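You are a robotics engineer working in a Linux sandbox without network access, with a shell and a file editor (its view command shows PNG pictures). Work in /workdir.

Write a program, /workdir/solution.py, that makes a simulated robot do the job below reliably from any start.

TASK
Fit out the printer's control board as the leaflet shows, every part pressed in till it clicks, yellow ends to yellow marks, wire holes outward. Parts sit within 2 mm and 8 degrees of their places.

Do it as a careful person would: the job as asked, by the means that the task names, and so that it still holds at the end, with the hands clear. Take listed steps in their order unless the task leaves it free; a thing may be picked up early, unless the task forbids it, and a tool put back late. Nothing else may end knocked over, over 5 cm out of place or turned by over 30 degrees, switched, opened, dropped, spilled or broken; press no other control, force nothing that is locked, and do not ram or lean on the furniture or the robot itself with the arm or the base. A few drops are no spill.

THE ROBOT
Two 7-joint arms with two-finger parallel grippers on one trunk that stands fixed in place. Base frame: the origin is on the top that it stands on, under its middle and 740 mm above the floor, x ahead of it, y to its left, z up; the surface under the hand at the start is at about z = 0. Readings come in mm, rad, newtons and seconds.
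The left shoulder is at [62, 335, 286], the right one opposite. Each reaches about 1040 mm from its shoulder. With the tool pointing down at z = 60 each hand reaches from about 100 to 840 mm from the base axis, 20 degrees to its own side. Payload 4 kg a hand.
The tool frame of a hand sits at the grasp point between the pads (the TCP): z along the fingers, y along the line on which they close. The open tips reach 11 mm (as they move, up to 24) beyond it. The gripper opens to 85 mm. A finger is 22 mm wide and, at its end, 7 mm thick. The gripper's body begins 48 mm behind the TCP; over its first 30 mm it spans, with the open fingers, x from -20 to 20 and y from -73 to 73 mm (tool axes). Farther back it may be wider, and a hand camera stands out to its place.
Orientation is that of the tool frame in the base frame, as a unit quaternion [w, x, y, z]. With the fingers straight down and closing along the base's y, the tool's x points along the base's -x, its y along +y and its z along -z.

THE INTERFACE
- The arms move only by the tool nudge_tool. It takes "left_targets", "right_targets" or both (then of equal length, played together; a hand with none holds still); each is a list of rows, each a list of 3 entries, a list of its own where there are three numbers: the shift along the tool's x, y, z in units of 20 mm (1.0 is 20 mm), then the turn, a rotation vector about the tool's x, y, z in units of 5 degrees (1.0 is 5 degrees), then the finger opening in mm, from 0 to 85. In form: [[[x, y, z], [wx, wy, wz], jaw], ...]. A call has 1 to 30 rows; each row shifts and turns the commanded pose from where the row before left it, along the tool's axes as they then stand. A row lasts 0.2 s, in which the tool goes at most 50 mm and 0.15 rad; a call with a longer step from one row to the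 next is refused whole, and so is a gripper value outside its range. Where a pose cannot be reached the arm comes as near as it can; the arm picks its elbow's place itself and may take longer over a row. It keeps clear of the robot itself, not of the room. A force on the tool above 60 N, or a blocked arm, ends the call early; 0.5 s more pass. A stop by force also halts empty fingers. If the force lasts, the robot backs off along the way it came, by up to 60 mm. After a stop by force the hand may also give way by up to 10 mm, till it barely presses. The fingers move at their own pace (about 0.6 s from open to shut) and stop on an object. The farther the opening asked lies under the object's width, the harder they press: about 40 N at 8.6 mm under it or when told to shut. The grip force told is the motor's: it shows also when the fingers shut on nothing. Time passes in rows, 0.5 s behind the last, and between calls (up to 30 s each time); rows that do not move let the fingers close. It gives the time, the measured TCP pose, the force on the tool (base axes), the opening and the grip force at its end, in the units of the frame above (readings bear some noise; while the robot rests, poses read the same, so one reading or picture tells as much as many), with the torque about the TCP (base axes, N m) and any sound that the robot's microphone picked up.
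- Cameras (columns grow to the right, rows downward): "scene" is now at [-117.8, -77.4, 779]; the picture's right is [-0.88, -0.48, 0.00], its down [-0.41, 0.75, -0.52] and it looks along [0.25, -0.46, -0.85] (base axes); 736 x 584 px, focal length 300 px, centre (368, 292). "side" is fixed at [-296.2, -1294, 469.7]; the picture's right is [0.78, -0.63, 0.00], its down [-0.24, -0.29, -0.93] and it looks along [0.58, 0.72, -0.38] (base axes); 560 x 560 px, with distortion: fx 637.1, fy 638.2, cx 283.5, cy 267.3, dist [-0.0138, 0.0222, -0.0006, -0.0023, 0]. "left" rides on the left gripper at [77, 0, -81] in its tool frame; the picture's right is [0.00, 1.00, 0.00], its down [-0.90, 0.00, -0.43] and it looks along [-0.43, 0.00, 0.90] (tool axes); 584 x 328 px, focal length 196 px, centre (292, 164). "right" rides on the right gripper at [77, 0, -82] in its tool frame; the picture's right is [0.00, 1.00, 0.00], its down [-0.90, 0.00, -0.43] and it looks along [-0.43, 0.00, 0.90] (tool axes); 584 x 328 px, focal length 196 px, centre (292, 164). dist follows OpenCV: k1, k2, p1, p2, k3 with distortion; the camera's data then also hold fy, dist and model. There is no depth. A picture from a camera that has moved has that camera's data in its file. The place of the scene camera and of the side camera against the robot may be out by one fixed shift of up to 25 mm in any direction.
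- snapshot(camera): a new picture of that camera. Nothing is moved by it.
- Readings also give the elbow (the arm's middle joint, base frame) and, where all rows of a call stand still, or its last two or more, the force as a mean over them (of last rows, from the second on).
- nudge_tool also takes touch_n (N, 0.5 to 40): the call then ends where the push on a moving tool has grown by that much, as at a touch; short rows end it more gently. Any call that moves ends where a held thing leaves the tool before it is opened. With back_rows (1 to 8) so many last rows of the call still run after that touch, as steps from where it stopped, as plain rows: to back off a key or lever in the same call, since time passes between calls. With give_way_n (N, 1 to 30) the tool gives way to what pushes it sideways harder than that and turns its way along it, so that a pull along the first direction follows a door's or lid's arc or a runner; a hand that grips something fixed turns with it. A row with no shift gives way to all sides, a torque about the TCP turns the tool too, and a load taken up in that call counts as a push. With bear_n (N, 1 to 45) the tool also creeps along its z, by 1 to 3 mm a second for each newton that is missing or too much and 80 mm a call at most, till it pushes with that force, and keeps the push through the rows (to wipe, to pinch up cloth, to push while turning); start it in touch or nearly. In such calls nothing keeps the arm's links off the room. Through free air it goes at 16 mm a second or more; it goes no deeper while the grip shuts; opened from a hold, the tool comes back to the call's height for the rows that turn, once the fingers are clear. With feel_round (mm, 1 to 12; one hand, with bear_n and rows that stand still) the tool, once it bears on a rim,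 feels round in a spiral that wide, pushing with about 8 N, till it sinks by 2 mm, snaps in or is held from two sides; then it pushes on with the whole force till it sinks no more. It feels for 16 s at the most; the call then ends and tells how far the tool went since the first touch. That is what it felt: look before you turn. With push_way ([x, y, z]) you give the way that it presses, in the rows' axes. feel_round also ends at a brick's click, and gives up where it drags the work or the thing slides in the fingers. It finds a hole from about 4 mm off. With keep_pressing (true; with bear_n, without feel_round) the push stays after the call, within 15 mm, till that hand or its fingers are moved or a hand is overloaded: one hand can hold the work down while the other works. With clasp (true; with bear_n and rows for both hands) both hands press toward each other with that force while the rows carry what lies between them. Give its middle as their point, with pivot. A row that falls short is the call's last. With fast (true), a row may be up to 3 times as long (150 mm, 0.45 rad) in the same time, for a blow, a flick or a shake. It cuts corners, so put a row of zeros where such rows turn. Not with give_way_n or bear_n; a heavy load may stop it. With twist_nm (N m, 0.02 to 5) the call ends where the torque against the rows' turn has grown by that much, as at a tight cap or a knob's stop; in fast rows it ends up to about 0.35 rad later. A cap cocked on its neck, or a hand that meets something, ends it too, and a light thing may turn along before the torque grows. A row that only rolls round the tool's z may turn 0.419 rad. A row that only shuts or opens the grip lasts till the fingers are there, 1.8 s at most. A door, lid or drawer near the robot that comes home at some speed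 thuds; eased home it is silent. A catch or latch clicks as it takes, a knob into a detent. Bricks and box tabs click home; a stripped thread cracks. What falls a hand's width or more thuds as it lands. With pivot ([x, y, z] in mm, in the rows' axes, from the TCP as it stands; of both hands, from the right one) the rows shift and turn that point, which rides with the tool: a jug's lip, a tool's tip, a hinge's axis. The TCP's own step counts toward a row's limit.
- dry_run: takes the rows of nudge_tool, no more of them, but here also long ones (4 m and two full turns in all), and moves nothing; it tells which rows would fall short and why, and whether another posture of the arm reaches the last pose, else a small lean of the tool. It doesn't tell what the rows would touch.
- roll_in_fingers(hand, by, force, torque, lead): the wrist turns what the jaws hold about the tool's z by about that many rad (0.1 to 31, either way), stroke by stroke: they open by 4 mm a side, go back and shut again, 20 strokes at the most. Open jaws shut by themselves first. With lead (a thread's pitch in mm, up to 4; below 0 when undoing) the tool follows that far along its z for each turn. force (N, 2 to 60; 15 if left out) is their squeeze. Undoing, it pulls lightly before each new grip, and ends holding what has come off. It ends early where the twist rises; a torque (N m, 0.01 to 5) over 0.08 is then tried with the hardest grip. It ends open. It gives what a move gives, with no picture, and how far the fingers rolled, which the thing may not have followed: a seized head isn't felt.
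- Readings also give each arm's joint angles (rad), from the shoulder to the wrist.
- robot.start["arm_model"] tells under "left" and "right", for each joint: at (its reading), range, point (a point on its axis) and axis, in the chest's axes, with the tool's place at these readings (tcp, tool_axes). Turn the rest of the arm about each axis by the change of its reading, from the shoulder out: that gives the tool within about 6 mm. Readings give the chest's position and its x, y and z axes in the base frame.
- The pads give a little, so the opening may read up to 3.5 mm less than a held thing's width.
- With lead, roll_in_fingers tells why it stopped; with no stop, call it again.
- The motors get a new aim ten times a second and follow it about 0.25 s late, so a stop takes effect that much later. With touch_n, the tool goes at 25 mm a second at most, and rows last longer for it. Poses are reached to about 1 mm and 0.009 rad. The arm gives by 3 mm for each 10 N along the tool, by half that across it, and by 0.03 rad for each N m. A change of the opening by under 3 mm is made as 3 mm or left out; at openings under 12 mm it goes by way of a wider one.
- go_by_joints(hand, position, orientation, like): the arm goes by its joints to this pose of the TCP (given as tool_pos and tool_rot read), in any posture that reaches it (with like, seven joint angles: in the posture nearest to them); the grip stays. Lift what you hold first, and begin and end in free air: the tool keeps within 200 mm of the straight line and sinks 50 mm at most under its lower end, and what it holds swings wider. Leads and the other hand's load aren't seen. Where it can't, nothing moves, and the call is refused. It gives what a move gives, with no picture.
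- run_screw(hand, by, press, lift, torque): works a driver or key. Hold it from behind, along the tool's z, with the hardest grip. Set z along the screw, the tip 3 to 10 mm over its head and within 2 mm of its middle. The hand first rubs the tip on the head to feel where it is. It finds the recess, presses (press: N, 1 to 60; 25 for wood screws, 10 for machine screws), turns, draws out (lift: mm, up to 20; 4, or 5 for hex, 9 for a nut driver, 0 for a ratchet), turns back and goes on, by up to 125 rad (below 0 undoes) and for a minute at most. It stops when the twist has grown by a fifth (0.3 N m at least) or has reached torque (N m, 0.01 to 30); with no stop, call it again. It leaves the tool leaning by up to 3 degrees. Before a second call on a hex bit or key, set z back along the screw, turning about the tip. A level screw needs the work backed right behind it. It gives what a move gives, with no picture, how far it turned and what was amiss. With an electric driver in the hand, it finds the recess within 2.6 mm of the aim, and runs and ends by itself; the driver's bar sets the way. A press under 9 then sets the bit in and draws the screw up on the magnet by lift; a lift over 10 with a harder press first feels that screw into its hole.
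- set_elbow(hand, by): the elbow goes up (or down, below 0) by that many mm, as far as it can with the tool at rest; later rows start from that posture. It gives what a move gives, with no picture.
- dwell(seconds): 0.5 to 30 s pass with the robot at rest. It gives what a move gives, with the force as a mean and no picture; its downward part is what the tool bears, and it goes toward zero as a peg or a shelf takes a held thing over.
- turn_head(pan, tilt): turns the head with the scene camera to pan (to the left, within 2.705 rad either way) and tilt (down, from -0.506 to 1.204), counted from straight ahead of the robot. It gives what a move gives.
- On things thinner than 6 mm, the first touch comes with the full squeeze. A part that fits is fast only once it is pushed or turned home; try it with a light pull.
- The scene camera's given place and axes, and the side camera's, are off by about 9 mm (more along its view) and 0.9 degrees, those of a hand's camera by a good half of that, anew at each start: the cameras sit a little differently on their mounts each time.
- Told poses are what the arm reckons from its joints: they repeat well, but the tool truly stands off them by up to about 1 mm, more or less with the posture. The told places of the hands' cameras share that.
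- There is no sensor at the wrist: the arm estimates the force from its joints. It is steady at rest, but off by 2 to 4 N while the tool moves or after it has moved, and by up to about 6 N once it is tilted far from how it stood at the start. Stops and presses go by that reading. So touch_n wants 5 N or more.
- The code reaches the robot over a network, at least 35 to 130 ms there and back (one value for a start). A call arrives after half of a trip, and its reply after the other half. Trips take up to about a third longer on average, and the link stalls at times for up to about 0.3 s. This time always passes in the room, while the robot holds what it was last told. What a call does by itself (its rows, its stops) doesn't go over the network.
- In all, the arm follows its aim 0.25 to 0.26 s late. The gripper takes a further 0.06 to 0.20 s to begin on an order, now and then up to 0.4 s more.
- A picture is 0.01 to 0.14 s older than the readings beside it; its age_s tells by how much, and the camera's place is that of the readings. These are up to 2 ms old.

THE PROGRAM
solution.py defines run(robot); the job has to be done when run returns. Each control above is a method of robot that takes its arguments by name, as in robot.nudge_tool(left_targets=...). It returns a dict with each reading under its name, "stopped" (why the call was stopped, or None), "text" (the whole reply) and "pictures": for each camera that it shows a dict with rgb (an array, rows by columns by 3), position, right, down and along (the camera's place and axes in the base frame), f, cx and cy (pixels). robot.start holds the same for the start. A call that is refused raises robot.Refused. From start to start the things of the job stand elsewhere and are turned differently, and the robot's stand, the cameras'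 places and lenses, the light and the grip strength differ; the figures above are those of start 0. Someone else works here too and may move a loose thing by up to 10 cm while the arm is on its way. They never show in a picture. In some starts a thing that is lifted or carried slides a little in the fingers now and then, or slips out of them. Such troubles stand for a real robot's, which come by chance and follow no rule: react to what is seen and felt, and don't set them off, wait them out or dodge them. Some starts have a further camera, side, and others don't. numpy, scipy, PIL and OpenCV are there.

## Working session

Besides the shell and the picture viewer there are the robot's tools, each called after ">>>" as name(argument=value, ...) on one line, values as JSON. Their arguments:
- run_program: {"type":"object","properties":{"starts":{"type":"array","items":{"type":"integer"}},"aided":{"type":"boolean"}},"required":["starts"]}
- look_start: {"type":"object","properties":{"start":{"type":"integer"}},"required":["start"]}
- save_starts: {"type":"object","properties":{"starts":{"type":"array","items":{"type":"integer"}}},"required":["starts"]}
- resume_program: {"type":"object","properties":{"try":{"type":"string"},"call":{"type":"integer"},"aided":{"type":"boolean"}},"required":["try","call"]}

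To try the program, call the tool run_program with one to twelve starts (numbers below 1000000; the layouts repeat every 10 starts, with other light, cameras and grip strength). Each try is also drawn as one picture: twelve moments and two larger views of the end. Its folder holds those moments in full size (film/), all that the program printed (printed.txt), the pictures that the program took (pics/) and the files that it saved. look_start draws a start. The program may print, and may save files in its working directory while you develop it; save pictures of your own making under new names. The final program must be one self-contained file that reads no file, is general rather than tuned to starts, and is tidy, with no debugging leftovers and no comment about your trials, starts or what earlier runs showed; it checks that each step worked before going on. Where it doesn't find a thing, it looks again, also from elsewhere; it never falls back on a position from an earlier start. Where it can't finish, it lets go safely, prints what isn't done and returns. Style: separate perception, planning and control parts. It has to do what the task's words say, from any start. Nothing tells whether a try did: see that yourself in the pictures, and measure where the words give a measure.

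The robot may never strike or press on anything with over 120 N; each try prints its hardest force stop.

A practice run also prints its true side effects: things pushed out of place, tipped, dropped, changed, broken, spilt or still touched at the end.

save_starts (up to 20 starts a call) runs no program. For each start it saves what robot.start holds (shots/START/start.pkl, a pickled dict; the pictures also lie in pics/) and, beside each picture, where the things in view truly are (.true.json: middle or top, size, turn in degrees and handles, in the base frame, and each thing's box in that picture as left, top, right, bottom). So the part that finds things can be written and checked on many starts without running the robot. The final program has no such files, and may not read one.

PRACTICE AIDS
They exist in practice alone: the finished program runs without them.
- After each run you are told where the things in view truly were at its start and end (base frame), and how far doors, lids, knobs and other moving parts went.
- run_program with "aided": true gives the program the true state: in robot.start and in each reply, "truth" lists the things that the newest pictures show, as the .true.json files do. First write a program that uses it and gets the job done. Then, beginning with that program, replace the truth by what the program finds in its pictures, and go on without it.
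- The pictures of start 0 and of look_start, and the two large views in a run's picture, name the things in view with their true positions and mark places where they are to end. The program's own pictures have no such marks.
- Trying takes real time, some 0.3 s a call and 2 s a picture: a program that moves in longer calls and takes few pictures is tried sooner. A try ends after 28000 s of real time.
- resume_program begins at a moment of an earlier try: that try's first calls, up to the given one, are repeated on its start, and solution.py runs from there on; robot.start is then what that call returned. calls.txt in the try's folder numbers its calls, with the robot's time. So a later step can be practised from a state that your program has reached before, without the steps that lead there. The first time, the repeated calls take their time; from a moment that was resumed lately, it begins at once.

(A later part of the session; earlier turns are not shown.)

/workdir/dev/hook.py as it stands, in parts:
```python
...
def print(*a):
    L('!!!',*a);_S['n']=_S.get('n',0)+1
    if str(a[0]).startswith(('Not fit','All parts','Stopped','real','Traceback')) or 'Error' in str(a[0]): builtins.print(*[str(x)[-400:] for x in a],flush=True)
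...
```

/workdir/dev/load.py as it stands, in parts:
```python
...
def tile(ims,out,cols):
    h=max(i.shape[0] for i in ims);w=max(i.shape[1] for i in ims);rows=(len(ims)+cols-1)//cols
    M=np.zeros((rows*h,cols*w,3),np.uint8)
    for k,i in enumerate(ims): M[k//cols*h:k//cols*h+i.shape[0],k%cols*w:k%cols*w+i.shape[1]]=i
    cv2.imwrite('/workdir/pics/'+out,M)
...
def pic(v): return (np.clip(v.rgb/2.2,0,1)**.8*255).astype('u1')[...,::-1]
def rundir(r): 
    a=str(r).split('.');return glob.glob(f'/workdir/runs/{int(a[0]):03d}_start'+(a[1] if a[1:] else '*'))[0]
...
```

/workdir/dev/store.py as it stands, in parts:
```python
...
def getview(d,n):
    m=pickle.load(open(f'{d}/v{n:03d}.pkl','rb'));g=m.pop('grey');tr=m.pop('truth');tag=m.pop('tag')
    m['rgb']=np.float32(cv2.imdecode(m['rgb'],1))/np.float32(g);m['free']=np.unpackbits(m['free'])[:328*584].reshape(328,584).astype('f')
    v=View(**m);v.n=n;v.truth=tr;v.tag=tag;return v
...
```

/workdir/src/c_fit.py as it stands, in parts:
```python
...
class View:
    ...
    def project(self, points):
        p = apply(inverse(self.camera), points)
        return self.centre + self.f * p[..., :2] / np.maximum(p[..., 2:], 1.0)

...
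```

```bash
cd /workdir; cat > dev/t_h88.py <<'E'
from load import *
d=rundir('38.88');ims=[]
for n in (147,148,149,157,158,159,161,162,163,164,165,166,167,168,170,171,172,174,175,176,178):
    v=getview(d,n);T=[t for t in v.truth if 'narrow' in t['name'] and abs(t['centre'][1]+242)>3]
    c=np.array(T[0]['centre']) if T else np.array([379,-116,11.])
    u=v.project(c[None])[0];r=22*v.f/np.linalg.norm(v.camera[:3,3]-c)
    im=cv2.getRectSubPix(np.ascontiguousarray(pic(v)),(int(2*r),int(2*r)),tuple(map(float,u)));im=cv2.resize(im,(250,250),interpolation=cv2.INTER_CUBIC)
    cv2.putText(im,str(n),(4,16),0,0.55,(0,255,255),2);ims.append(im);print(n,T[:1])
tile(ims,'m.png',7)
E
dev/py dev/t_h88.py | cut -c1-250; n=$(grep -n "SEAT d154" runs/038_start88/log.txt | head -1 | cut -d: -f1); tail -n +$n runs/038_start88/log.txt | grep -v "BOARD\|CARRY\|ELBOW\|go_by\| go r\| go l" | cut -c1-220 | head -90
```

```text
147 [{'name': 'narrow terminal block', 'centre': [141.0, -385.0, 6.0], 'size': [12.0, 14.0, 22.0], 'yaw': -74.0, 'tilt': 90, 'foot_top_z': [0.0, 12.0]}]
148 [{'name': 'narrow terminal block', 'centre': [141.0, -385.0, 6.0], 'size': [12.0, 14.0, 22.0], 'yaw': -74.0, 'tilt': 90, 'foot_top_z': [0.0, 12.0]}]
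149 [{'name': 'narrow terminal block', 'centre': [141.0, -385.0, 6.0], 'size': [12.0, 14.0, 22.0], 'yaw': -74.0, 'tilt': 90, 'foot_top_z': [0.0, 12.0]}]
157 [{'name': 'narrow terminal block', 'centre': [157.0, -268.0, 6.0], 'size': [12.0, 14.0, 22.0], 'yaw': -97.0, 'tilt': 90, 'foot_top_z': [0.0, 12.0]}]
158 [{'name': 'narrow terminal block', 'centre': [157.0, -268.0, 6.0], 'size': [12.0, 14.0, 22.0], 'yaw': -97.0, 'tilt': 90, 'foot_top_z': [0.0, 12.0]}]
159 [{'name': 'narrow terminal block', 'centre': [157.0, -268.0, 6.0], 'size': [12.0, 14.0, 22.0], 'yaw': -97.0, 'tilt': 90, 'foot_top_z': [0.0, 12.0]}]
161 [{'name': 'narrow terminal block', 'centre': [157.0, -268.0, 6.0], 'size': [12.0, 14.0, 22.0], 'yaw': -97.0, 'tilt': 90, 'foot_top_z': [0.0, 12.0]}]
162 [{'name': 'narrow terminal block', 'centre': [157.0, -268.0, 6.0], 'size': [12.0, 14.0, 22.0], 'yaw': -97.0, 'tilt': 90, 'foot_top_z': [0.0, 12.0]}]
163 [{'name': 'narrow terminal block', 'centre': [157.0, -268.0, 6.0], 'size': [12.0, 14.0, 22.0], 'yaw': -97.0, 'tilt': 90, 'foot_top_z': [0.0, 12.0]}]
164 [{'name': 'narrow terminal block', 'centre': [157.0, -268.0, 6.0], 'size': [12.0, 14.0, 22.0], 'yaw': -97.0, 'tilt': 90, 'foot_top_z': [0.0, 12.0]}]
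165 [{'name': 'narrow terminal block', 'centre': [157.0, -268.0, 6.0], 'size': [12.0, 14.0, 22.0], 'yaw': -97.0, 'tilt': 90, 'foot_top_z': [0.0, 12.0]}]
166 [{'name': 'narrow terminal block', 'centre': [379.0, -117.0, 31.0], 'size': [12.0, 14.0, 22.0], 'yaw': 50.0, 'tilt': 90, 'foot_top_z': [25.0, 38.0]}]
167 [{'name': 'narrow terminal block', 'centre': [380.0, -117.0, 6.0], 'size': [12.0, 14.0, 22.0], 'yaw': 106.0, 'tilt': 90, 'foot_top_z': [0.0, 12.0]}]
168 [{'name': 'narrow terminal block', 'centre': [380.0, -117.0, 6.0], 'size': [12.0, 14.0, 22.0], 'yaw': 106.0, 'tilt': 90, 'foot_top_z': [0.0, 12.0]}]
170 [{'name': 'narrow terminal block', 'centre': [380.0, -115.0, 38.0], 'size': [12.0, 14.0, 22.0], 'yaw': -75.0, 'tilt': 179, 'foot_top_z': [27.0, 49.0]}]
171 []
172 []
174 [{'name': 'narrow terminal block', 'centre': [69.0, -140.0, 33.0], 'size': [12.0, 14.0, 22.0], 'yaw': 147.0, 'tilt': 89, 'foot_top_z': [27.0, 39.0]}]
175 [{'name': 'narrow terminal block', 'centre': [69.0, -140.0, 6.0], 'size': [12.0, 14.0, 22.0], 'yaw': -166.0, 'tilt': 90, 'foot_top_z': [0.0, 12.0]}]
176 [{'name': 'narrow terminal block', 'centre': [69.0, -140.0, 6.0], 'size': [12.0, 14.0, 22.0], 'yaw': -166.0, 'tilt': 90, 'foot_top_z': [0.0, 12.0]}]
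178 [{'name': 'narrow terminal block', 'centre': [156.0, -121.0, 70.0], 'size': [12.0, 14.0, 22.0], 'yaw': 55.0, 'tilt': 27, 'foot_top_z': [58.0, 83.0]}]
  SEAT d154_seat narrow t [194, 195] expl 0.70 [(0.7, 2.2, 0.98), (2.9, 2.5, 1.06), (0.1, 179.7, 0.94)] 0.3s TRUE narrow terminal block d[0.  0.5 0.3] yaw90.0 tilt0
   HOLES 194 -0.44
   HOLES 195 -1.0
    #1047 2057 nu1 r [ 233.8 -105.9  112.8] F [-0.1  1.3  0.1] g 85.1    _views<_any_views
   view 196 _views<_any_views
    #1052 2066 nu2 r [ 111.9 -144.2   56.6] F [-0.6 -0.8 -1.3] g 85.1    _views<_any_views
   view 197 _views<_any_views
    #1054 2068 nu2 r [ 111.5 -143.8  107.6] F [-1.2  0.4 -0.2] g 85.1    _views<_any_views
   view 198 _views<_any_views
  SEAT d155_seat narrow t [196, 197, 198] expl 0.68 [(0.3, 1.7, 1.0), (0.6, 1.4, 1.05), (0.1, 179.8, 0.81)] 0.4s TRUE narrow terminal block d[0.  0.5 0.3] yaw90.0 tilt0
   HOLES 196 -1.0
   HOLES 197 -0.91
   HOLES 198 -0.91
!!! HOT END: the narrow terminal block does not sit rightly
  SEAT d156_seat wide ter [194, 195] expl 0.84 [(0.8, 1.5, 0.99), (2.7, 3.0, 1.1), (0.2, 179.9, 1.05)] 0.3s TRUE wide terminal block d[0.2 0.5 0.3] yaw-90.0 tilt0
   HOLES 194 0.35
   HOLES 195 0.79
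  SEAT d157_seat wide ter [194, 195] expl 0.85 [(0.7, 0.8, 1.03), (2.7, 4.6, 1.12), (0.2, 180.0, 1.07)] 0.4s TRUE wide terminal block d[0.4 0.5 0.3] yaw-91.0 tilt0
   HOLES 194 0.32
   HOLES 195 0.8
    #1058 2077 nu1 r [ 301.5 -164.6  107.6] F [-0.5  0.3 -0.7] g 85.1    _views<_any_views
   view 199 _views<_any_views
    #1062 2083 nu2 r [ 110.4 -144.8   56.8] F [-0.9  0.7  0. ] g 85.1    _views<_any_views
   view 200 _views<_any_views
    #1064 2085 nu2 r [ 110.5 -144.5  107.2] F [-0.5  1.  -1.5] g 85.1    _views<_any_views
    #1066 2088 nu2 r [196.3 -53.6  57.6] F [-0.5 -1.1  0.1] g 85.1    _views<_any_views
   view 201 _views<_any_views
  LOST [ 163.1 -192.     9. ]
    #1068 2090 nu3 r [162.1 -81.6 126.3] F [-1.6 -1.  -0.3] g 85.1    _views<_any_views
   view 202 _views<_any_views
    #1073 2110 nu1 r [ 234.7 -315.6   80.8] F [1.4 0.4 0.1] g 85.1    _views<_any_views
   view 203 _views<_any_views
    #1075 2112 nu5 r [ 320.5 -273.2   71. ] F [ 0.5  0.1 -0.3] g 85.1    _views<_any_views
   view 204 _views<_any_views
    #1077 2115 nu5 r [ 303.5 -229.5  104.4] F [-0.1  0.2 -1.4] g 85.1    _views<_any_views
   view 205 _views<_any_views
    #1079 2117 nu3 r [ 303.5 -130.5  103.9] F [ 0.7  0.  -0.5] g 85.1    _views<_any_views
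   view 206 _views<_any_views
    #1081 2120 nu4 r [ 281.9 -141.9  105.7] F [ 0.5 -0.7 -0.4] g 85.1    _views<_any_views
   view 207 _views<_any_views
    #1083 2122 nu4 r [ 269.8 -256.3  101.9] F [ 0.7  0.5 -1.2] g 85.1    _views<_any_views
   view 208 _views<_any_views
    #1085 2125 nu3 r [ 209.2 -341.1   57.1] F [2.  1.  0.1] g 85.1    _views<_any_views
   view 209 _views<_any_views
  REC d158_rec [207, 209]  [ 191.4 -214.6   11.8] up [ 0.3 -0.4  0.9] [('narrow t', -0.02, 8501), ('narrow t', -0.04, 8585), ('narrow t', 0.13, 8586)] 3.1s TRUE narrow terminal block d[ 5.6 12.6 27.2] yaw90.0 tilt0
  REC d159_rec [207, 209] lean [ 196.9 -206.7   43.5] up [-0.   0.2  1. ] [('narrow t', 0.37, 6610), ('narrow t', 0.37, 6612), ('narrow t', 0.16, 6924)] 9.0s TRUE narrow terminal block d[ 0.1  4.7 -4.5] yaw90.0 tilt0
   HOLES 207 0.0
   HOLES 209 0.0
    #1087 2140 nu2 r [ 209.3 -341.6  107.2] F [1.5 0.9 0.4] g 85.1    _views<_any_views
    #1090 2147 nu2 r [ 109.  -155.6   56.8] F [ 1.4 -0.1 -1.3] g 85.1    _views<_any_views
   view 210 _views<_any_views
    #1092 2149 nu2 r [ 108.6 -155.   107.2] F [ 1.   0.2 -2.2] g 85.1    _views<_any_views
    #1095 2161 nu1 r [ 236.9 -115.8  115.3] F [0.9 1.9 0.1] g 85.1    _views<_any_views
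   view 211 _views<_any_views
  REC d160_rec [207, 209]  [ 191.4 -214.6   11.8] up [ 0.3 -0.4  0.9] [('narrow t', -0.02, 8501), ('narrow t', -0.04, 8585), ('narrow t', 0.13, 8586)] 2.7s TRUE narrow terminal block d[ 5.6 12.6 27.2] yaw90.0 tilt0
  REC d161_rec [207, 209] lean [ 196.9 -206.7   43.5] up [-0.   0.2  1. ] [('narrow t', 0.37, 6610), ('narrow t', 0.37, 6612), ('narrow t', 0.16, 6924)] 8.2s TRUE narrow terminal block d[ 0.1  4.7 -4.5] yaw90.0 tilt0
   HOLES 207 0.0
   HOLES 209 0.0
    #1097 2174 nu4 r [ 281.3 -149.7  115.3] F [0.1 0.5 0.3] g 85.1    _views<_any_views
   view 212 _views<_any_views
    #1099 2177 nu3 r [ 267.7 -127.8  106.4] F [ 0.3  0.3 -0.8] g 85.1    _views<_any_views
   view 213 _views<_any_views
  REC d162_rec [207, 209]  [ 191.4 -214.6   11.8] up [ 0.3 -0.4  0.9] [('narrow t', -0.02, 8501), ('narrow t', -0.04, 8585), ('narrow t', 0.13, 8586)] 2.6s TRUE narrow terminal block d[ 5.6 12.6 27.2] yaw90.0 tilt0
  REC d163_rec [207, 209] lean [ 196.9 -206.7   43.5] up [-0.   0.2  1. ] [('narrow t', 0.37, 6610), ('narrow t', 0.37, 6612), ('narrow t', 0.16, 6924)] 7.4s TRUE narrow terminal block d[ 0.1  4.7 -4.5] yaw90.0 tilt0
   HOLES 207 0.0
   HOLES 209 0.0
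 MOVE rough d164_shift narrow terminal block [ 196.9 -206.7   43.5] right tilt 20 w 15.2 cost 2.9 [ 379.3 -188.1] 7.0s TRUE narrow terminal block d[ 0.1  4.7 -4.5] yaw90.0 tilt0
    #1101 2198 nu2 r [ 267.7 -127.3  106.1] F [-0.3  0.2 -0.4] g 26.9    open_to<_reach
    #1102 2198 nu1 r [ 267.7 -127.4  116.2] F [ 0.7  0.4 -0.8] g 26.9    _reach<carry_out
    #1105 2205 nu1 r [ 214.4 -208.4  100.9] F [ 1.8  1.2 -0.5] g 26.9    _reach<carry_out
    #1106 2207 nu7 r [ 203.8 -208.2   67.1] F [0.8 0.2 0.4] g 26.9 {'touch_n': 11}   feel_along<_get_round
    #1107 2209 nu3 r [ 204.4 -203.8   67.6] F [-0.1 11.5 -1.7] g 12.9   {'heard': 'pop'} grip<_take
   WAYUP [ -0.  -16.    1.5] 0.0s
    #1108 2210 nu2 r [ 204.2 -205.8   67.8] F [-6.3 52.6 -4.8] g 12.9    _lift<_take
    #1109 2211 nu5 r [ 204.8 -222.4   99.8] F [ 1.7  0.9 -1.1] g 0.0  stopped in row 4 (right hand): the held thing left the tool; the commanded pose is now the measured one {'stopped in row 4 (right hand)': 'the held th
    #1110 2212 nu3 r [ 204.7 -222.4   99.5] F [ 1.6  0.9 -1.5] g 0.0    grip<_lift
!!! HOT END: the right hand lost its part
    #1111 2214 nu2 r [ 204.7 -222.4   99.4] F [ 1.6  1.  -1.5] g 84.9    open_to<_views
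    #1112 2215 nu1 l [170.9 740.1 380.5] F [0.5 0.7 0.1] g 34.0    park<_views
    #1113 2216 nu2 r [ 250.9 -179.8  130.7] F [ 0.9  0.5 -0.3] g 84.9    _views<_any_views
   view 214 _views<_any_views
    #1116 2221 nu1 r [ 295.6 -204.8  130.5] F [-1.2  0.2 -1.3] g 84.9    _views<_any_views
   view 215 _views<_any_views
  SEAT d165_seat extruder [214, 215] expl 0.64 [(0.1, 2.6, 0.99), (0.7, 2.3, 1.0), (0.2, 178.7, 1.48)] 0.4s TRUE extruder driver d[-0.   0.1  1. ] yaw-92.0 tilt0
  SEAT d166_seat stepper  [214, 215] expl 0.61 [(0.2, 3.7, 0.99), (0.6, 3.4, 1.0), (0.3, 179.5, 1.55)] 0.5s TRUE stepper driver d[0.1 0.1 0.9] yaw-91.0 tilt0
  SEAT d167_seat stepper  [214, 215] expl 0.58 [(0.3, 1.3, 1.0), (1.0, 1.5, 1.01), (0.2, 179.2, 1.44)] 0.4s TRUE stepper driver d[0.2 0.1 0.9] yaw-90.0 tilt0
  SEAT d168_seat stepper  [214, 215] expl 0.60 [(0.1, 2.6, 1.01), (0.4, 2.5, 1.01), (0.2, 179.9, 1.49)] 0.4s TRUE stepper driver d[0.3 0.1 0.9] yaw-90.0 tilt0
  SEAT d169_seat stepper  [214, 215] expl 0.59 [(0.3, 4.0, 1.01), (0.8, 3.7, 1.01), (0.3, 179.9, 1.38)] 0.4s TRUE stepper driver d[0.5 0.1 0.9] yaw-89.0 tilt0
    #1118 2229 nu4 r [ 240.4 -168.4  103.4] F [ 1.   0.6 -1.7] g 84.9    _views<_any_views
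   view 216 _views<_any_views
```

View /workdir/pics/m.png

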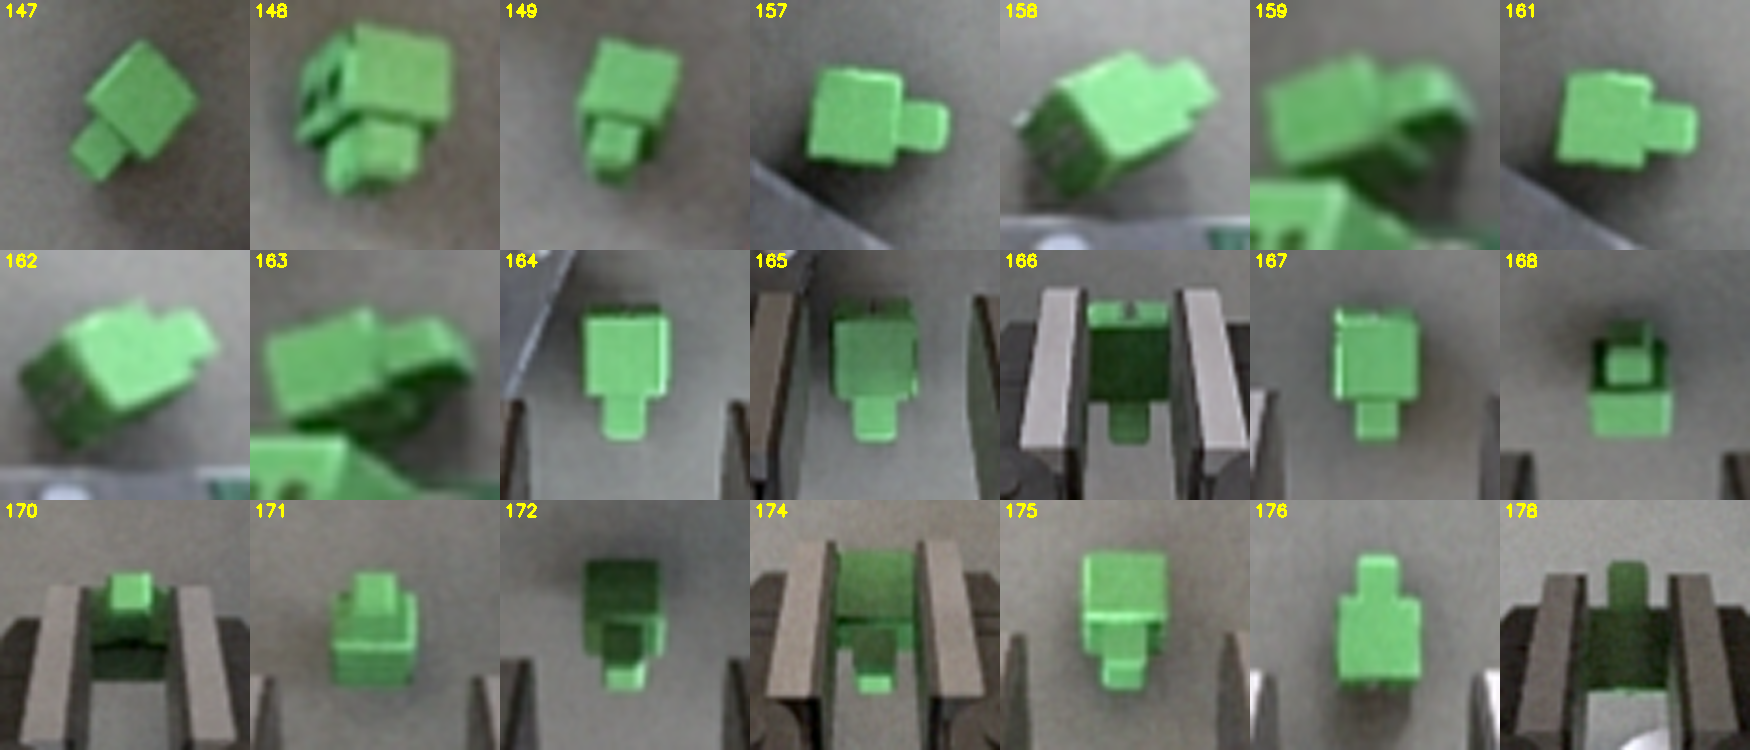

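```bash
cd /workdir; sed -n 143,287p src/g_moves.py; sed -n 363,470p src/g_moves.py; cat src/g_views.py | sed -n 1,75p; grep -n "class Solids" -A75 src/f_plan.py
```

```text
    rough: bool = False


def bench_top(at):
    """The top near a pose. The finger tips may come closer to it than to other things."""
    return Solids.block((-160, -160, -30), (160, 160, -1.1), shift(at[0, 3], at[1, 3], 0))


def hover_over(tools):
    return shift(0, 0, 4) @ tools @ shift(0, 0, -32)


def ways_in(tools):
    """The poses that a hand passes when it takes or leaves a part: there, drawn back and lifted."""
    return tools, hover_over(tools), shift(0, 0, 32) @ tools


def way_up(part, clutter):
    """Shifts, one after the other, that lift a lying part without catching it under something."""
    points = np.vstack([part.hull, part.solids().corners().reshape(-1, 3)]) if part.long else part.hull
    near = clutter.near(part.centre, np.linalg.norm(points - part.centre, axis=1).max() + 45)

    def depth(aside):
        way = np.vstack([np.linspace((0, 0, 0), aside, 12), aside + np.arange(1, 35)[:, None] * EZ])
        return np.maximum(0.6 - near.clearance(np.c_[points, np.zeros(len(points))] + np.c_[way, np.zeros(len(way))][:, None]).min(1), 0).sum()
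    sides = [np.zeros(3)] + [turn(EZ, a)[:3, 0] * mm + (0, 0, 1.5) for mm in (5, 10, 16) for a in range(0, 360, 45)]
    aside = min(sides, key=lambda side: depth(side) + 0.3 * np.linalg.norm(side))
    return [aside] * bool(aside.any()) + [45 * EZ]


def steadying_poses(motion, holder, point):
    """Tool poses in which shut fingers hold a holder down, as near to a point of it as the other arm allows."""
    leans = np.array([(a, lean, b) for a in range(0, 360, 30) for lean in (15, 35, 55) for b in range(0, 360, 90)])
    turns = np.array([turn(EZ, a) @ turn(EY, lean) @ tool_pointing(b, 0) for a, lean, b in leans])
    tips = placed(finger_balls(0), turns)
    turns[:, :3, 3] = -tips[np.arange(len(tips)), tips[..., 2].argmin(1), :3]
    rated, side = [], np.sign(apply(inverse(holder), point)[0])
    for spot in apply(holder, [(side * x, y, HOLDER.high[0, 2]) for x in (5, 22) for y in range(-66, 67, 22)]):
        tools = shift(spot) @ turns
        gaps = ball_gaps(placed(motion.hand, tools), motion.other)
        costs = np.linalg.norm(spot - point) / 15 + leans[:, 1] / 25 + np.maximum(50 - gaps, 0) / 6
        fits = (gaps > 20) & (motion.hand_room(shift(0, 0, 25) @ tools, low=True) > 15) & (motion.chain.wrist_slack(tools) > 15)
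        rated += zip(costs[fits], tools[fits])
    rated = [(cost + motion.awkwardness(tool, 15), tool) for cost, tool in sorted(rated, key=lambda way: way[0])[:300]]
    return [tool for cost, tool in sorted(rated, key=lambda way: way[0]) if np.isfinite(cost)]


def has_room(tool, gap, clutter, margin=0.0):
    """Whether the hand fits at a pose, and on its way back from there."""
    tools = np.array([blend(tool, hover_over(tool), share) for share in (0, 0.2, 0.4)])
    return bool(clutter.clearance(placed(hand_balls(gap), tools)).min() > margin)


def release_opening(tool, width, clutter):
    """How far each finger may open in a seat."""
    return next((opening for opening in (6.0, 5.0, 4.0) if has_room(tool, width + 2 * opening, clutter, 1.8)), RELEASE_OPENING)


def body_balls(gap):
    balls = hand_balls(gap)
    return balls[balls[:, 3] > 0]


def clears_top(tool, gap):
    balls = placed(body_balls(gap), tool)
    return (balls[:, 2] - balls[:, 3]).min() > 3


def both_ways(found):
    return [grasp for one in found for grasp in (one, one.flipped())]


@functools.lru_cache(maxsize=None)
def turnovers(kind, first, second):
    """Grasps that take a part from one of its rests to another, on the open bench."""
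    rests = kind.steady_rests[first], kind.steady_rests[second]
    found = grasps(kind, [(rest, bench_top(rest), PICK_OPENING) for rest in rests])
    return [g for g in both_ways(found) if all(clears_top(rest @ g.tool, g.handle.width + 12) for rest in rests)]


class Planner:
    """Judges holds on one part, and spots for it."""

    def __init__(self, bench, motions, hand_costs, part):
        self.bench, self.motions, self.hand_costs = bench, motions, hand_costs
        self.part, self.kind, self.clutter = part, part.kind, bench.clutter(without=part)
        self.holder = bench.holder_round(part)
        self.posts = np.vstack([HEAD_POST] + [motion.chain.column for motion in motions.values()])

    def strain(self, hand, tools, gap, least=7.0):
        """For tool poses, a cost that grows as the hand gets cramped; infinite where it doesn't fit."""
        motion, out = self.motions[hand], np.full(len(tools), np.inf)
        slack = np.min([motion.chain.wrist_slack(at) for at in ways_in(tools)], axis=0)
        keep = np.flatnonzero(slack > 0)
        if len(keep):
            body = body_balls(gap)
            balls = np.concatenate([placed(body, tools[keep]), placed(body[body[:, 3] > 10], hover_over(tools[keep]))], 1)
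            low = np.minimum(self.clutter.clearance(balls, 12).min(1), (balls[..., 2] - balls[..., 3]).min(1))
            tall = np.minimum(self.bench.furniture.clearance(balls).min(1), ball_gaps(balls, motion.other))
            tall = np.minimum(tall, ball_gaps(balls, motion.chain.column))
            cost = sum(np.maximum(1 - room / ample, 0) ** 2 for room, ample in ((low, 8), (tall, 35), (slack[keep], 30)))
            out[keep] = np.where((low > 1.5) & (tall > least), 2 * cost, np.inf)
        return out

    def effort(self, hand, tool):
        """A cost for the arm's posture at a grasp and over it; infinite where it has none."""
        cost = 0.0
        for at in ways_in(tool):
            cost += self.motions[hand].awkwardness(at) / 4.5 if np.isfinite(cost) else 0
        return cost

    def _own_cost(self, hand, grasp):
        """A grasp's cost, raised where one like it has failed on this part."""
        like = [move for move in self.part.failures if move and move.hand == hand and apart(move.grasp.tool, grasp.tool)[1] < 14]
        return grasp.cost + self.hand_costs[hand] + 1.5 * len(like) + (0 if self.holder is None else self._pull_cost(hand, grasp))

    def _pull_cost(self, hand, grasp):
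        """A part is pulled out of a holder upright, by the ends of its base, with room left for the other hand on the holder."""
        tool, inward = self.part.pose @ grasp.tool, unit((self.holder[:3, 3] - self.part.centre) * (1, 1, 0))
        bulk = apply(tool, [(0, 0, -150), CAMERA_MOUNT[:3, 3]]) - self.part.centre
        by_base = grasp.handle.axis == 0 and grasp.handle.low[2] == 0
        across = inward @ self.motions[hand].chain.shoulder > 0
        return 4 + (bulk @ inward).max() / 15 + tilt_of(tool) / 3 + 30 * (not by_base) + 6 * across

    def _spots(self):
        """Bare points with room round them, from the board outward."""
        spots = np.c_[self.bench.spots, np.zeros((len(self.bench.spots), 2))]
        room = (self.clutter + self.bench.furniture).clearance(spots + (0, 0, 8, 0), 150)
        spots = spots[(room > (30 if self.part.long else 40)) & (ball_gaps(spots[:, None], self.posts) > 55), :3]
        return spots[np.argsort(np.linalg.norm(spots - self.bench.board[:3, 3], axis=1))]

    def _places(self, hand, grasp, rest, balls):
        """Poses on the open bench at which a hand can let go of the part, and their costs. `rest` is one over the origin."""
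        spots = self._spots[self.motions[hand].chain.in_range(self._spots)]
        if not len(spots):
            return np.zeros((0, 4, 4)), np.zeros(0)
        poses = np.concatenate([shift(spot) @ YAWS @ rest for spot in spots[np.unique(np.geomspace(1, len(spots), 36).astype(int) - 1)]])
        balls = placed(balls, poses)
        room = np.minimum((self.clutter + self.bench.furniture).clearance(balls).min(1), ball_gaps(balls, self.posts) - 10)
        cost = np.where(room > 14, np.linalg.norm(poses[:, :2, 3] - self.bench.board[:2, 3], axis=1) / 500, np.inf)
        cost += self.strain(hand, poses @ grasp.tool, grasp.handle.width + 2 * PICK_OPENING)
        return poses[np.isfinite(cost)], cost[np.isfinite(cost)]


        for i in np.argsort(costs):
            if np.isinf(costs[i]) or len(best) == count and costs[i] > best[-1][0] - 0.3:
                break
            cost = costs[i] + sum(self.effort(hand, at @ found[i].tool) for at, _ in ends)
            if np.isfinite(cost):
                best = sorted(best + [(cost, found[i])], key=lambda option: option[0])[:count]
        return best

    def _here(self, opening):
        return self.part.pose, self.clutter + bench_top(self.part.pose), opening

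    def _seating(self, start, goal):
        """The grasps that take the part from a start (pose, solids, opening) into the seat."""
        return both_ways(grasps(self.kind, [start, (goal, self.clutter, RELEASE_OPENING)], self.fitted))

    def _stretch(self, hand):
        """A cost for pressing the part in with an arm that is stretched far, and so gives much."""
        return max(np.linalg.norm((self.goals[0][:3, 3] - self.motions[hand].chain.shoulder)[:2]) - 750, 0) / 40

    def _direct(self, opening):
        moves = []
        for goal in self.goals:
            found = self._seating(self._here(opening), goal)
            for hand in HANDS:
                for cost, grasp in self._options(found, [(self.part.pose, opening), (goal, RELEASE_OPENING)], hand, 1):
                    moves.append(Move(hand, grasp, self.part.pose, goal, cost + self._stretch(hand), self.seat, opening))
        return min(moves, key=lambda move: move.cost, default=None)

    def _onward(self):
        """For each steady rest the best ways on from it: (cost to the end, hand, grasp)."""
        rests = self.kind.steady_rests
        ways = [[] for _ in rests]
        for rest, out in zip(rests, ways):
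            for goal in self.goals:
                found = self._seating((rest, bench_top(rest), PICK_OPENING), goal)
                found = [g for g in found if clears_top(rest @ g.tool, g.handle.width + 12)]
                out += [(cost + self._stretch(hand), hand, grasp) for hand in HANDS
                        for cost, grasp in self._options(found, [(goal, RELEASE_OPENING)], hand, 3)]
        finish = [min(out, key=lambda way: way[0], default=None) for out in ways]
        for first, second in itertools.product(range(len(rests)), repeat=2):
            if finish[second]:
                cost, hand, _ = finish[second]
                ways[first] += [(cost + EXTRA_MOVE + g.cost, hand, g) for g in turnovers(self.kind, first, second)[:3]]
        return [sorted(out, key=lambda way: way[0])[:7] for out in ways]

    def _set_down(self, hand, grasp, rest, ways):
        """The best (cost, pose) for laying the part down so that one of the ways on can follow."""
        poses, cost = self._places(hand, grasp, rest, self.kind.balls())
        if not len(poses):
            return None
        best = None
        for onward, next_hand, next_grasp in ways:
            if best and onward + cost.min() > best[0] - 0.2:
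                break
            total = cost + onward + sum(self.strain(next_hand, turned @ next_grasp.tool, next_grasp.handle.width + 12) / 2
                                        for turned in (poses @ shift(-3, -3, 0), poses @ shift(3, 3, 0)))
            for i in np.argsort(total)[:10]:
                least = best[0] - 0.1 if best else np.inf
                if total[i] < least:
                    total[i] += self.effort(hand, poses[i] @ grasp.tool) + self.effort(next_hand, poses[i] @ next_grasp.tool)
                if total[i] < least:
                    best = total[i], poses[i]
        return best

    def _staged(self, opening, to_beat):
        firsts, best = [], None
        for rest, ways in zip(self.kind.steady_rests, self._onward):
            if ways and EXTRA_MOVE + ways[0][0] < to_beat:
                found = both_ways(grasps(self.kind, [self._here(opening), (rest, bench_top(rest), PICK_OPENING)]))
                found = [g for g in found if clears_top(rest @ g.tool, g.handle.width + 12)]
                for hand in HANDS:
                    firsts += [(EXTRA_MOVE + cost, hand, grasp, rest, ways)
                               for cost, grasp in self._options(found, [(self.part.pose, opening)], hand, 2)]
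        for cost, hand, grasp, rest, ways in sorted(firsts, key=lambda first: first[0] + first[4][0][0]):
            if cost + ways[0][0] > (best.cost - 0.6 if best else to_beat):
                break
            place = self._set_down(hand, grasp, rest, ways)
            if place and cost + place[0] < (best.cost if best else to_beat):
                best = Move(hand, grasp, self.part.pose, place[1], cost + place[0], None, opening)
        return best

    def move_aside(self):
        """A move that takes the part out of another's way."""
        return self._staged(PICK_OPENING, np.inf) or self._staged(NARROW_OPENING, np.inf)

    def next_move(self):
        """A part that doesn't lie flat on the bench is laid down there first, where its pose can be read finely."""
        flat = resting(self.kind, self.part.pose, [0.0, HOLDER.high[0, 2]], 2) is not None
        for opening in (PICK_OPENING, NARROW_OPENING):
            direct = self._direct(opening)
            if direct and not flat:
                direct.cost += 2 * EXTRA_MOVE
            if direct and direct.cost < EXTRA_MOVE + 1:
                return direct
            move = self._staged(opening, direct.cost if direct else np.inf) or direct
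            if move:
                return move
        return None


# ======================================================================================
# Planning: where to look from
# ======================================================================================

NEAR_RAYS = ((0, -0.3), (-0.7, -0.2), (0.7, -0.2), (0, -0.58), (0, 0.3))
WIDE_RAYS = ((0, -0.35),)


class Vantages:
    """Tool poses from which a hand's camera sees a point along one of its rays, from `depth` or farther."""

    TURNS = np.array([tool_pointing(azimuth, lean) for azimuth in range(0, 360, 30) for lean in (-45, -25.5, 0, 20)])

    def __init__(self, motion, mount, blockers, target, depth, rays):
        self.motion, self.taken = motion, []
        cameras, hand = self.TURNS @ mount, placed(motion.hand, self.TURNS)
        hangs = cameras[:, 2, 3] - (hand[..., 2] - hand[..., 3]).min(1)
        tools, ways, depths = [], [], []
        for ray, lowest in itertools.product(rays, (40, 85, 150)):
            way = cameras[:, :3, :3] @ np.r_[ray, 1]
            far = np.maximum(depth + lowest - 40, (lowest + hangs - target[2]) / np.maximum(-way[:, 2], 0.1))
            tools.append(self.TURNS.copy())
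            tools[-1][:, :3, 3] = target - far[:, None] * way - cameras[:, :3, 3]
            ways.append(way)
            depths.append(far)
        tools, ways, depths = np.concatenate(tools), np.concatenate(ways), np.concatenate(depths)
        lengths = np.linalg.norm(ways, axis=1)
        sights, lengths = ways / lengths[:, None], lengths * depths
        keep = (sights[:, 2] < -0.6) & (motion.chain.wrist_slack(tools) > 8)
        self.tools, self.sights, lengths, depths = tools[keep], sights[keep], lengths[keep], depths[keep]
        self.costs = depths / 50
        if keep.any():
            room = motion.hand_room(self.tools, low=True)
            along = np.geomspace(16, lengths, 12).T[..., None]
            line = np.concatenate([target - along * self.sights[:, None], np.zeros_like(along)], -1)
            robot = ball_gaps(line, np.vstack([motion.chain.column, motion.other]))
            hidden = np.clip(1 - blockers.clearance(line).min(1) / 7, 0, 2) + 3 * np.clip(1 - robot / 15, 0, 2)
            self.costs += np.where(room > 12, 2 * np.maximum(1 - room / 30, 0), np.inf) + 1.5 * hidden

    def next(self, tool, by_turn=False, facing=None):
        """The next pose: near the present one, and unlike those taken in its line of sight or else in its turn.

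        With `facing`, a line of sight along that axis is preferred.
        """
        if not len(self.tools):
            return None

        def degrees_from(other):
            return np.degrees(np.arccos(np.clip(((self.tools[:, :3, :3] * other[:3, :3]).sum((1, 2)) - 1) / 2, -1, 1)))
        turns, mm = degrees_from(tool), np.linalg.norm(self.tools[:, :3, 3] - tool[:3, 3], axis=1)
        costs = self.costs + turns / 120 + mm / 800
        if facing is not None:
            costs -= 6 * np.minimum(np.abs(self.sights @ facing), 0.7)
        if self.taken and by_turn:
            costs -= 6 * np.minimum(np.min([degrees_from(self.tools[i]) for i in self.taken], axis=0) / 80, 1)
        elif self.taken:
            angles = np.degrees(np.arccos(np.clip(self.sights @ self.sights[self.taken].T, -1, 1))).min(1)
            costs += 0.7 * (turns > 45) - 4 * np.minimum(angles / 45, 1)
        least, best = np.inf, None
        for i in np.argsort(costs)[:120]:
            if costs[i] >= least - 0.2:
                break
            cost = costs[i] + self.motion.awkwardness(self.tools[i])
            least, best = min((least, best), (cost, i), key=lambda choice: choice[0])
            self.costs[i] += np.inf if np.isinf(cost) else 0
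        if best is None:
            return None
        self.costs[best] = np.inf
        self.taken.append(best)
        return self.tools[best]


def showing_poses(motion, mount, tool, middle, backdrop):
40:class Solids:
41-    """Turned boxes, for asking how far balls keep clear of them."""
42-
43-    def __init__(self, items=()):
44-        self.items = list(items)
45-        self.to_box = np.array([inverse(at) for at, _ in self.items], np.float32).reshape(-1, 4, 4)
46-        self.half = np.array([half for _, half in self.items], np.float32).reshape(-1, 3)
47-
48-    def __add__(self, other):
49-        return Solids(self.items + other.items)
50-
51-    @staticmethod
52-    def block(low, high, at=np.eye(4)):
53-        low, high = np.asarray(low, float), np.asarray(high, float)
54-        return Solids([(at @ shift((low + high) / 2), (high - low) / 2)])
55-
56-    @staticmethod
57-    def of(shape, at):
58-        return Solids((at @ shift((low + high) / 2), (high - low) / 2)
59-                      for low, high in zip(shape.low, shape.high) if min(high - low) > 0.8)
60-
61-    def corners(self, margin=0.0):
62-        return np.array([apply(at, (2 * CORNER_BITS - 1) * (half + margin)) for at, half in self.items]).reshape(-1, 8, 3)
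63-
64-    def near(self, point, distance):
65-        if not self.items:
66-            return self
67-        return Solids(itertools.compress(self.items, self._distances(np.array([point]), slice(None))[0] < distance))
68-
69-    def _distances(self, points, which):
70-        to_box = self.to_box[which]
71-        local = (points.astype(np.float32) @ to_box[:, :3, :3].reshape(-1, 3).T).reshape(len(points), -1, 3)
72-        out = np.abs(local + to_box[:, :3, 3]) - self.half[which]
73-        x, y, z = np.moveaxis(out, -1, 0)
74-        inside = np.minimum(np.maximum(np.maximum(x, y), z), 0)
75-        return np.sqrt(np.maximum(x, 0) ** 2 + np.maximum(y, 0) ** 2 + np.maximum(z, 0) ** 2) + inside
76-
77-    def clearance(self, balls, enough=40.0):
78-        """For each ball the gap to the nearest box, up to `enough`."""
79-        flat = balls.reshape(-1, 4)
80-        out = np.full(len(flat), enough)
81-        if self.items and len(flat):
82-            middle = (flat[:, :3].min(0) + flat[:, :3].max(0)) / 2
83-            span = (np.linalg.norm(flat[:, :3] - middle, axis=1) + flat[:, 3]).max()
84-            near = self._distances(middle[None], slice(None))[0] < span + enough
85-            for i in range(0, len(flat) if near.any() else 0, 4000):
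86-                part = flat[i:i + 4000]
87-                out[i:i + 4000] = np.minimum(self._distances(part[:, :3], near).min(1) - part[:, 3], enough)
88-        return out.reshape(balls.shape[:-1])
89-
90-
91-def ball_gaps(a, b):
92-    """Least gap between the sets of balls a[..., n, 4] and b[..., m, 4]."""
93-    d = a[..., :, None, :3] - b[..., None, :, :3]
94-    return (np.sqrt((d * d).sum(-1)) - a[..., :, None, 3] - b[..., None, :, 3]).min((-1, -2))
95-
96-
97-class Chain:
98-    """Kinematics of one arm, from the robot's own model of it. It stands on a round column with a square heel."""
99-
100-    SWIVELS = np.radians([-70, -50, -32, -15, 0, 15, 32, 50, 70])
101-
102-    def __init__(self, model, chest):
103-        points = np.vstack([model['point'], model['tcp']]).astype(float)
104-        axes, tool = np.array(model['axis'], float), np.array(model['tool_axes']).T
105-        for i, angle in enumerate(model['at']):
106-            rot = Rotation.from_rotvec(-unit(axes[i]) * angle).as_matrix()
107-            points[i + 1:] = (points[i + 1:] - points[i]) @ rot.T + points[i]
108-            axes[i + 1:], tool = axes[i + 1:] @ rot.T, rot @ tool
109-        self.points, self.axes, self.tool = points + chest, np.round(axes), np.round(tool)
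110-        self.limits = np.array(model['range'])
111-        self.shoulder = np.r_[self.points[0, :2], self.points[1, 2]]
112-        self.upper, self.fore, self.wrist = np.diff(self.points[1::2, 2])
113-        self.column = np.array([(*self.shoulder[:2], z, 47) for z in range(0, 150, 21)]
114-                               + [(*self.shoulder[:2], z, 58) for z in (185, 235, 286)], float)
115-        self.heel = np.array([(self.shoulder[0] - 36, self.shoulder[1] + y, z, 19) for y in (-23, 23) for z in range(0, 121, 15)])
```

```bash
cd /workdir && ls && wc -l src/* && cat build.sh && ls dev runs | head -150
```

```text
__pycache__
build.sh
dev
kin0.py
listtruth.py
mont.py
pics
runs
shots
solution.py
src
start0
    94 src/a_base.py
   115 src/b_shapes.py
   205 src/b_things.py
   243 src/c_fit.py
    93 src/d_camera.py
   230 src/e_scene.py
   382 src/e_things.py
   441 src/f_plan.py
   131 src/g_grasp.py
   461 src/g_moves.py
   101 src/g_views.py
   305 src/h_control.py
   344 src/i_scout.py
   373 src/j_work.py
  3518 total
#!/bin/bash
# build.sh [dev]
cd /workdir; cat src/*.py > solution.py
if [ "$1" = dev ]; then echo -e "\n\nexec(open('/workdir/dev/hook.py').read())" >> solution.py; fi
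python3 -m py_compile solution.py && wc -l solution.py
dev:
__pycache__
ba0.py
bm.py
board.pkl
board2.log
board2.pkl
board_fit.py
board_fit2.py
bv.py
cal1.py
cal2.py
cal3.py
corr0r.npy
crops.py
dimfit.py
e1.py
ex.py
exp_insert.py
extra.py
extra_base.py
extra_resume.py
fm.py
fm2.py
fv.py
he0.py
hook.py
hs.py
hv.py
ins.py
lg
load.py
parts0.py
parts1.py
parts2.py
pv.py
py
rc.py
rv.py
sheet.py
slides.py
solution_032.py
solution_035.py
st_seat.py
store.py
sub.py
sur.pkl
sv.py
t1.py
t2.py
t3.py
t4.py
t5.py
t6.py
t_bare.py
t_blob.py
t_br.py
t_cal.py
t_cal2.py
t_car.py
t_carry.py
t_chain.py
t_col.py
t_comp.py
t_fol.py
t_furn.py
t_grasp.py
t_h88.py
t_hand.py
t_hand2.py
t_hold.py
t_hole.py
t_insp.py
t_jit.py
t_mask.py
t_mount.py
t_mount2.py
t_moves.py
t_off.py
t_pink.py
t_plan.py
t_press.py
t_rec.py
t_replan.py
t_rests.py
t_route.py
t_shift.py
t_slide.py
t_stop.py
t_way2.py
truth.pkl
truth.py
vi.py
vp.py
vs.py
x0.npy
xlib.py

runs:
002_start1
003_start0
004_start0
005_start0
005_start1
005_start2
005_start3
005_start4
005_start5
005_start6
005_start7
005_start8
005_start9
006_start0
007_start0
008_start0
009_start0
010_start0
011_start0
012_start0
013_start0
014_start0
015_start0
016_start0
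016_start3
017_start10
017_start11
017_start12
017_start13
017_start14
017_start15
017_start16
017_start17
017_start18
017_start19
018_start10
018_start11
018_start12
018_start13
018_start14
018_start15
018_start16
018_start17
018_start18
018_start19
019_start20
019_start21
019_start22
019_start23
019_start24
019_start25
```

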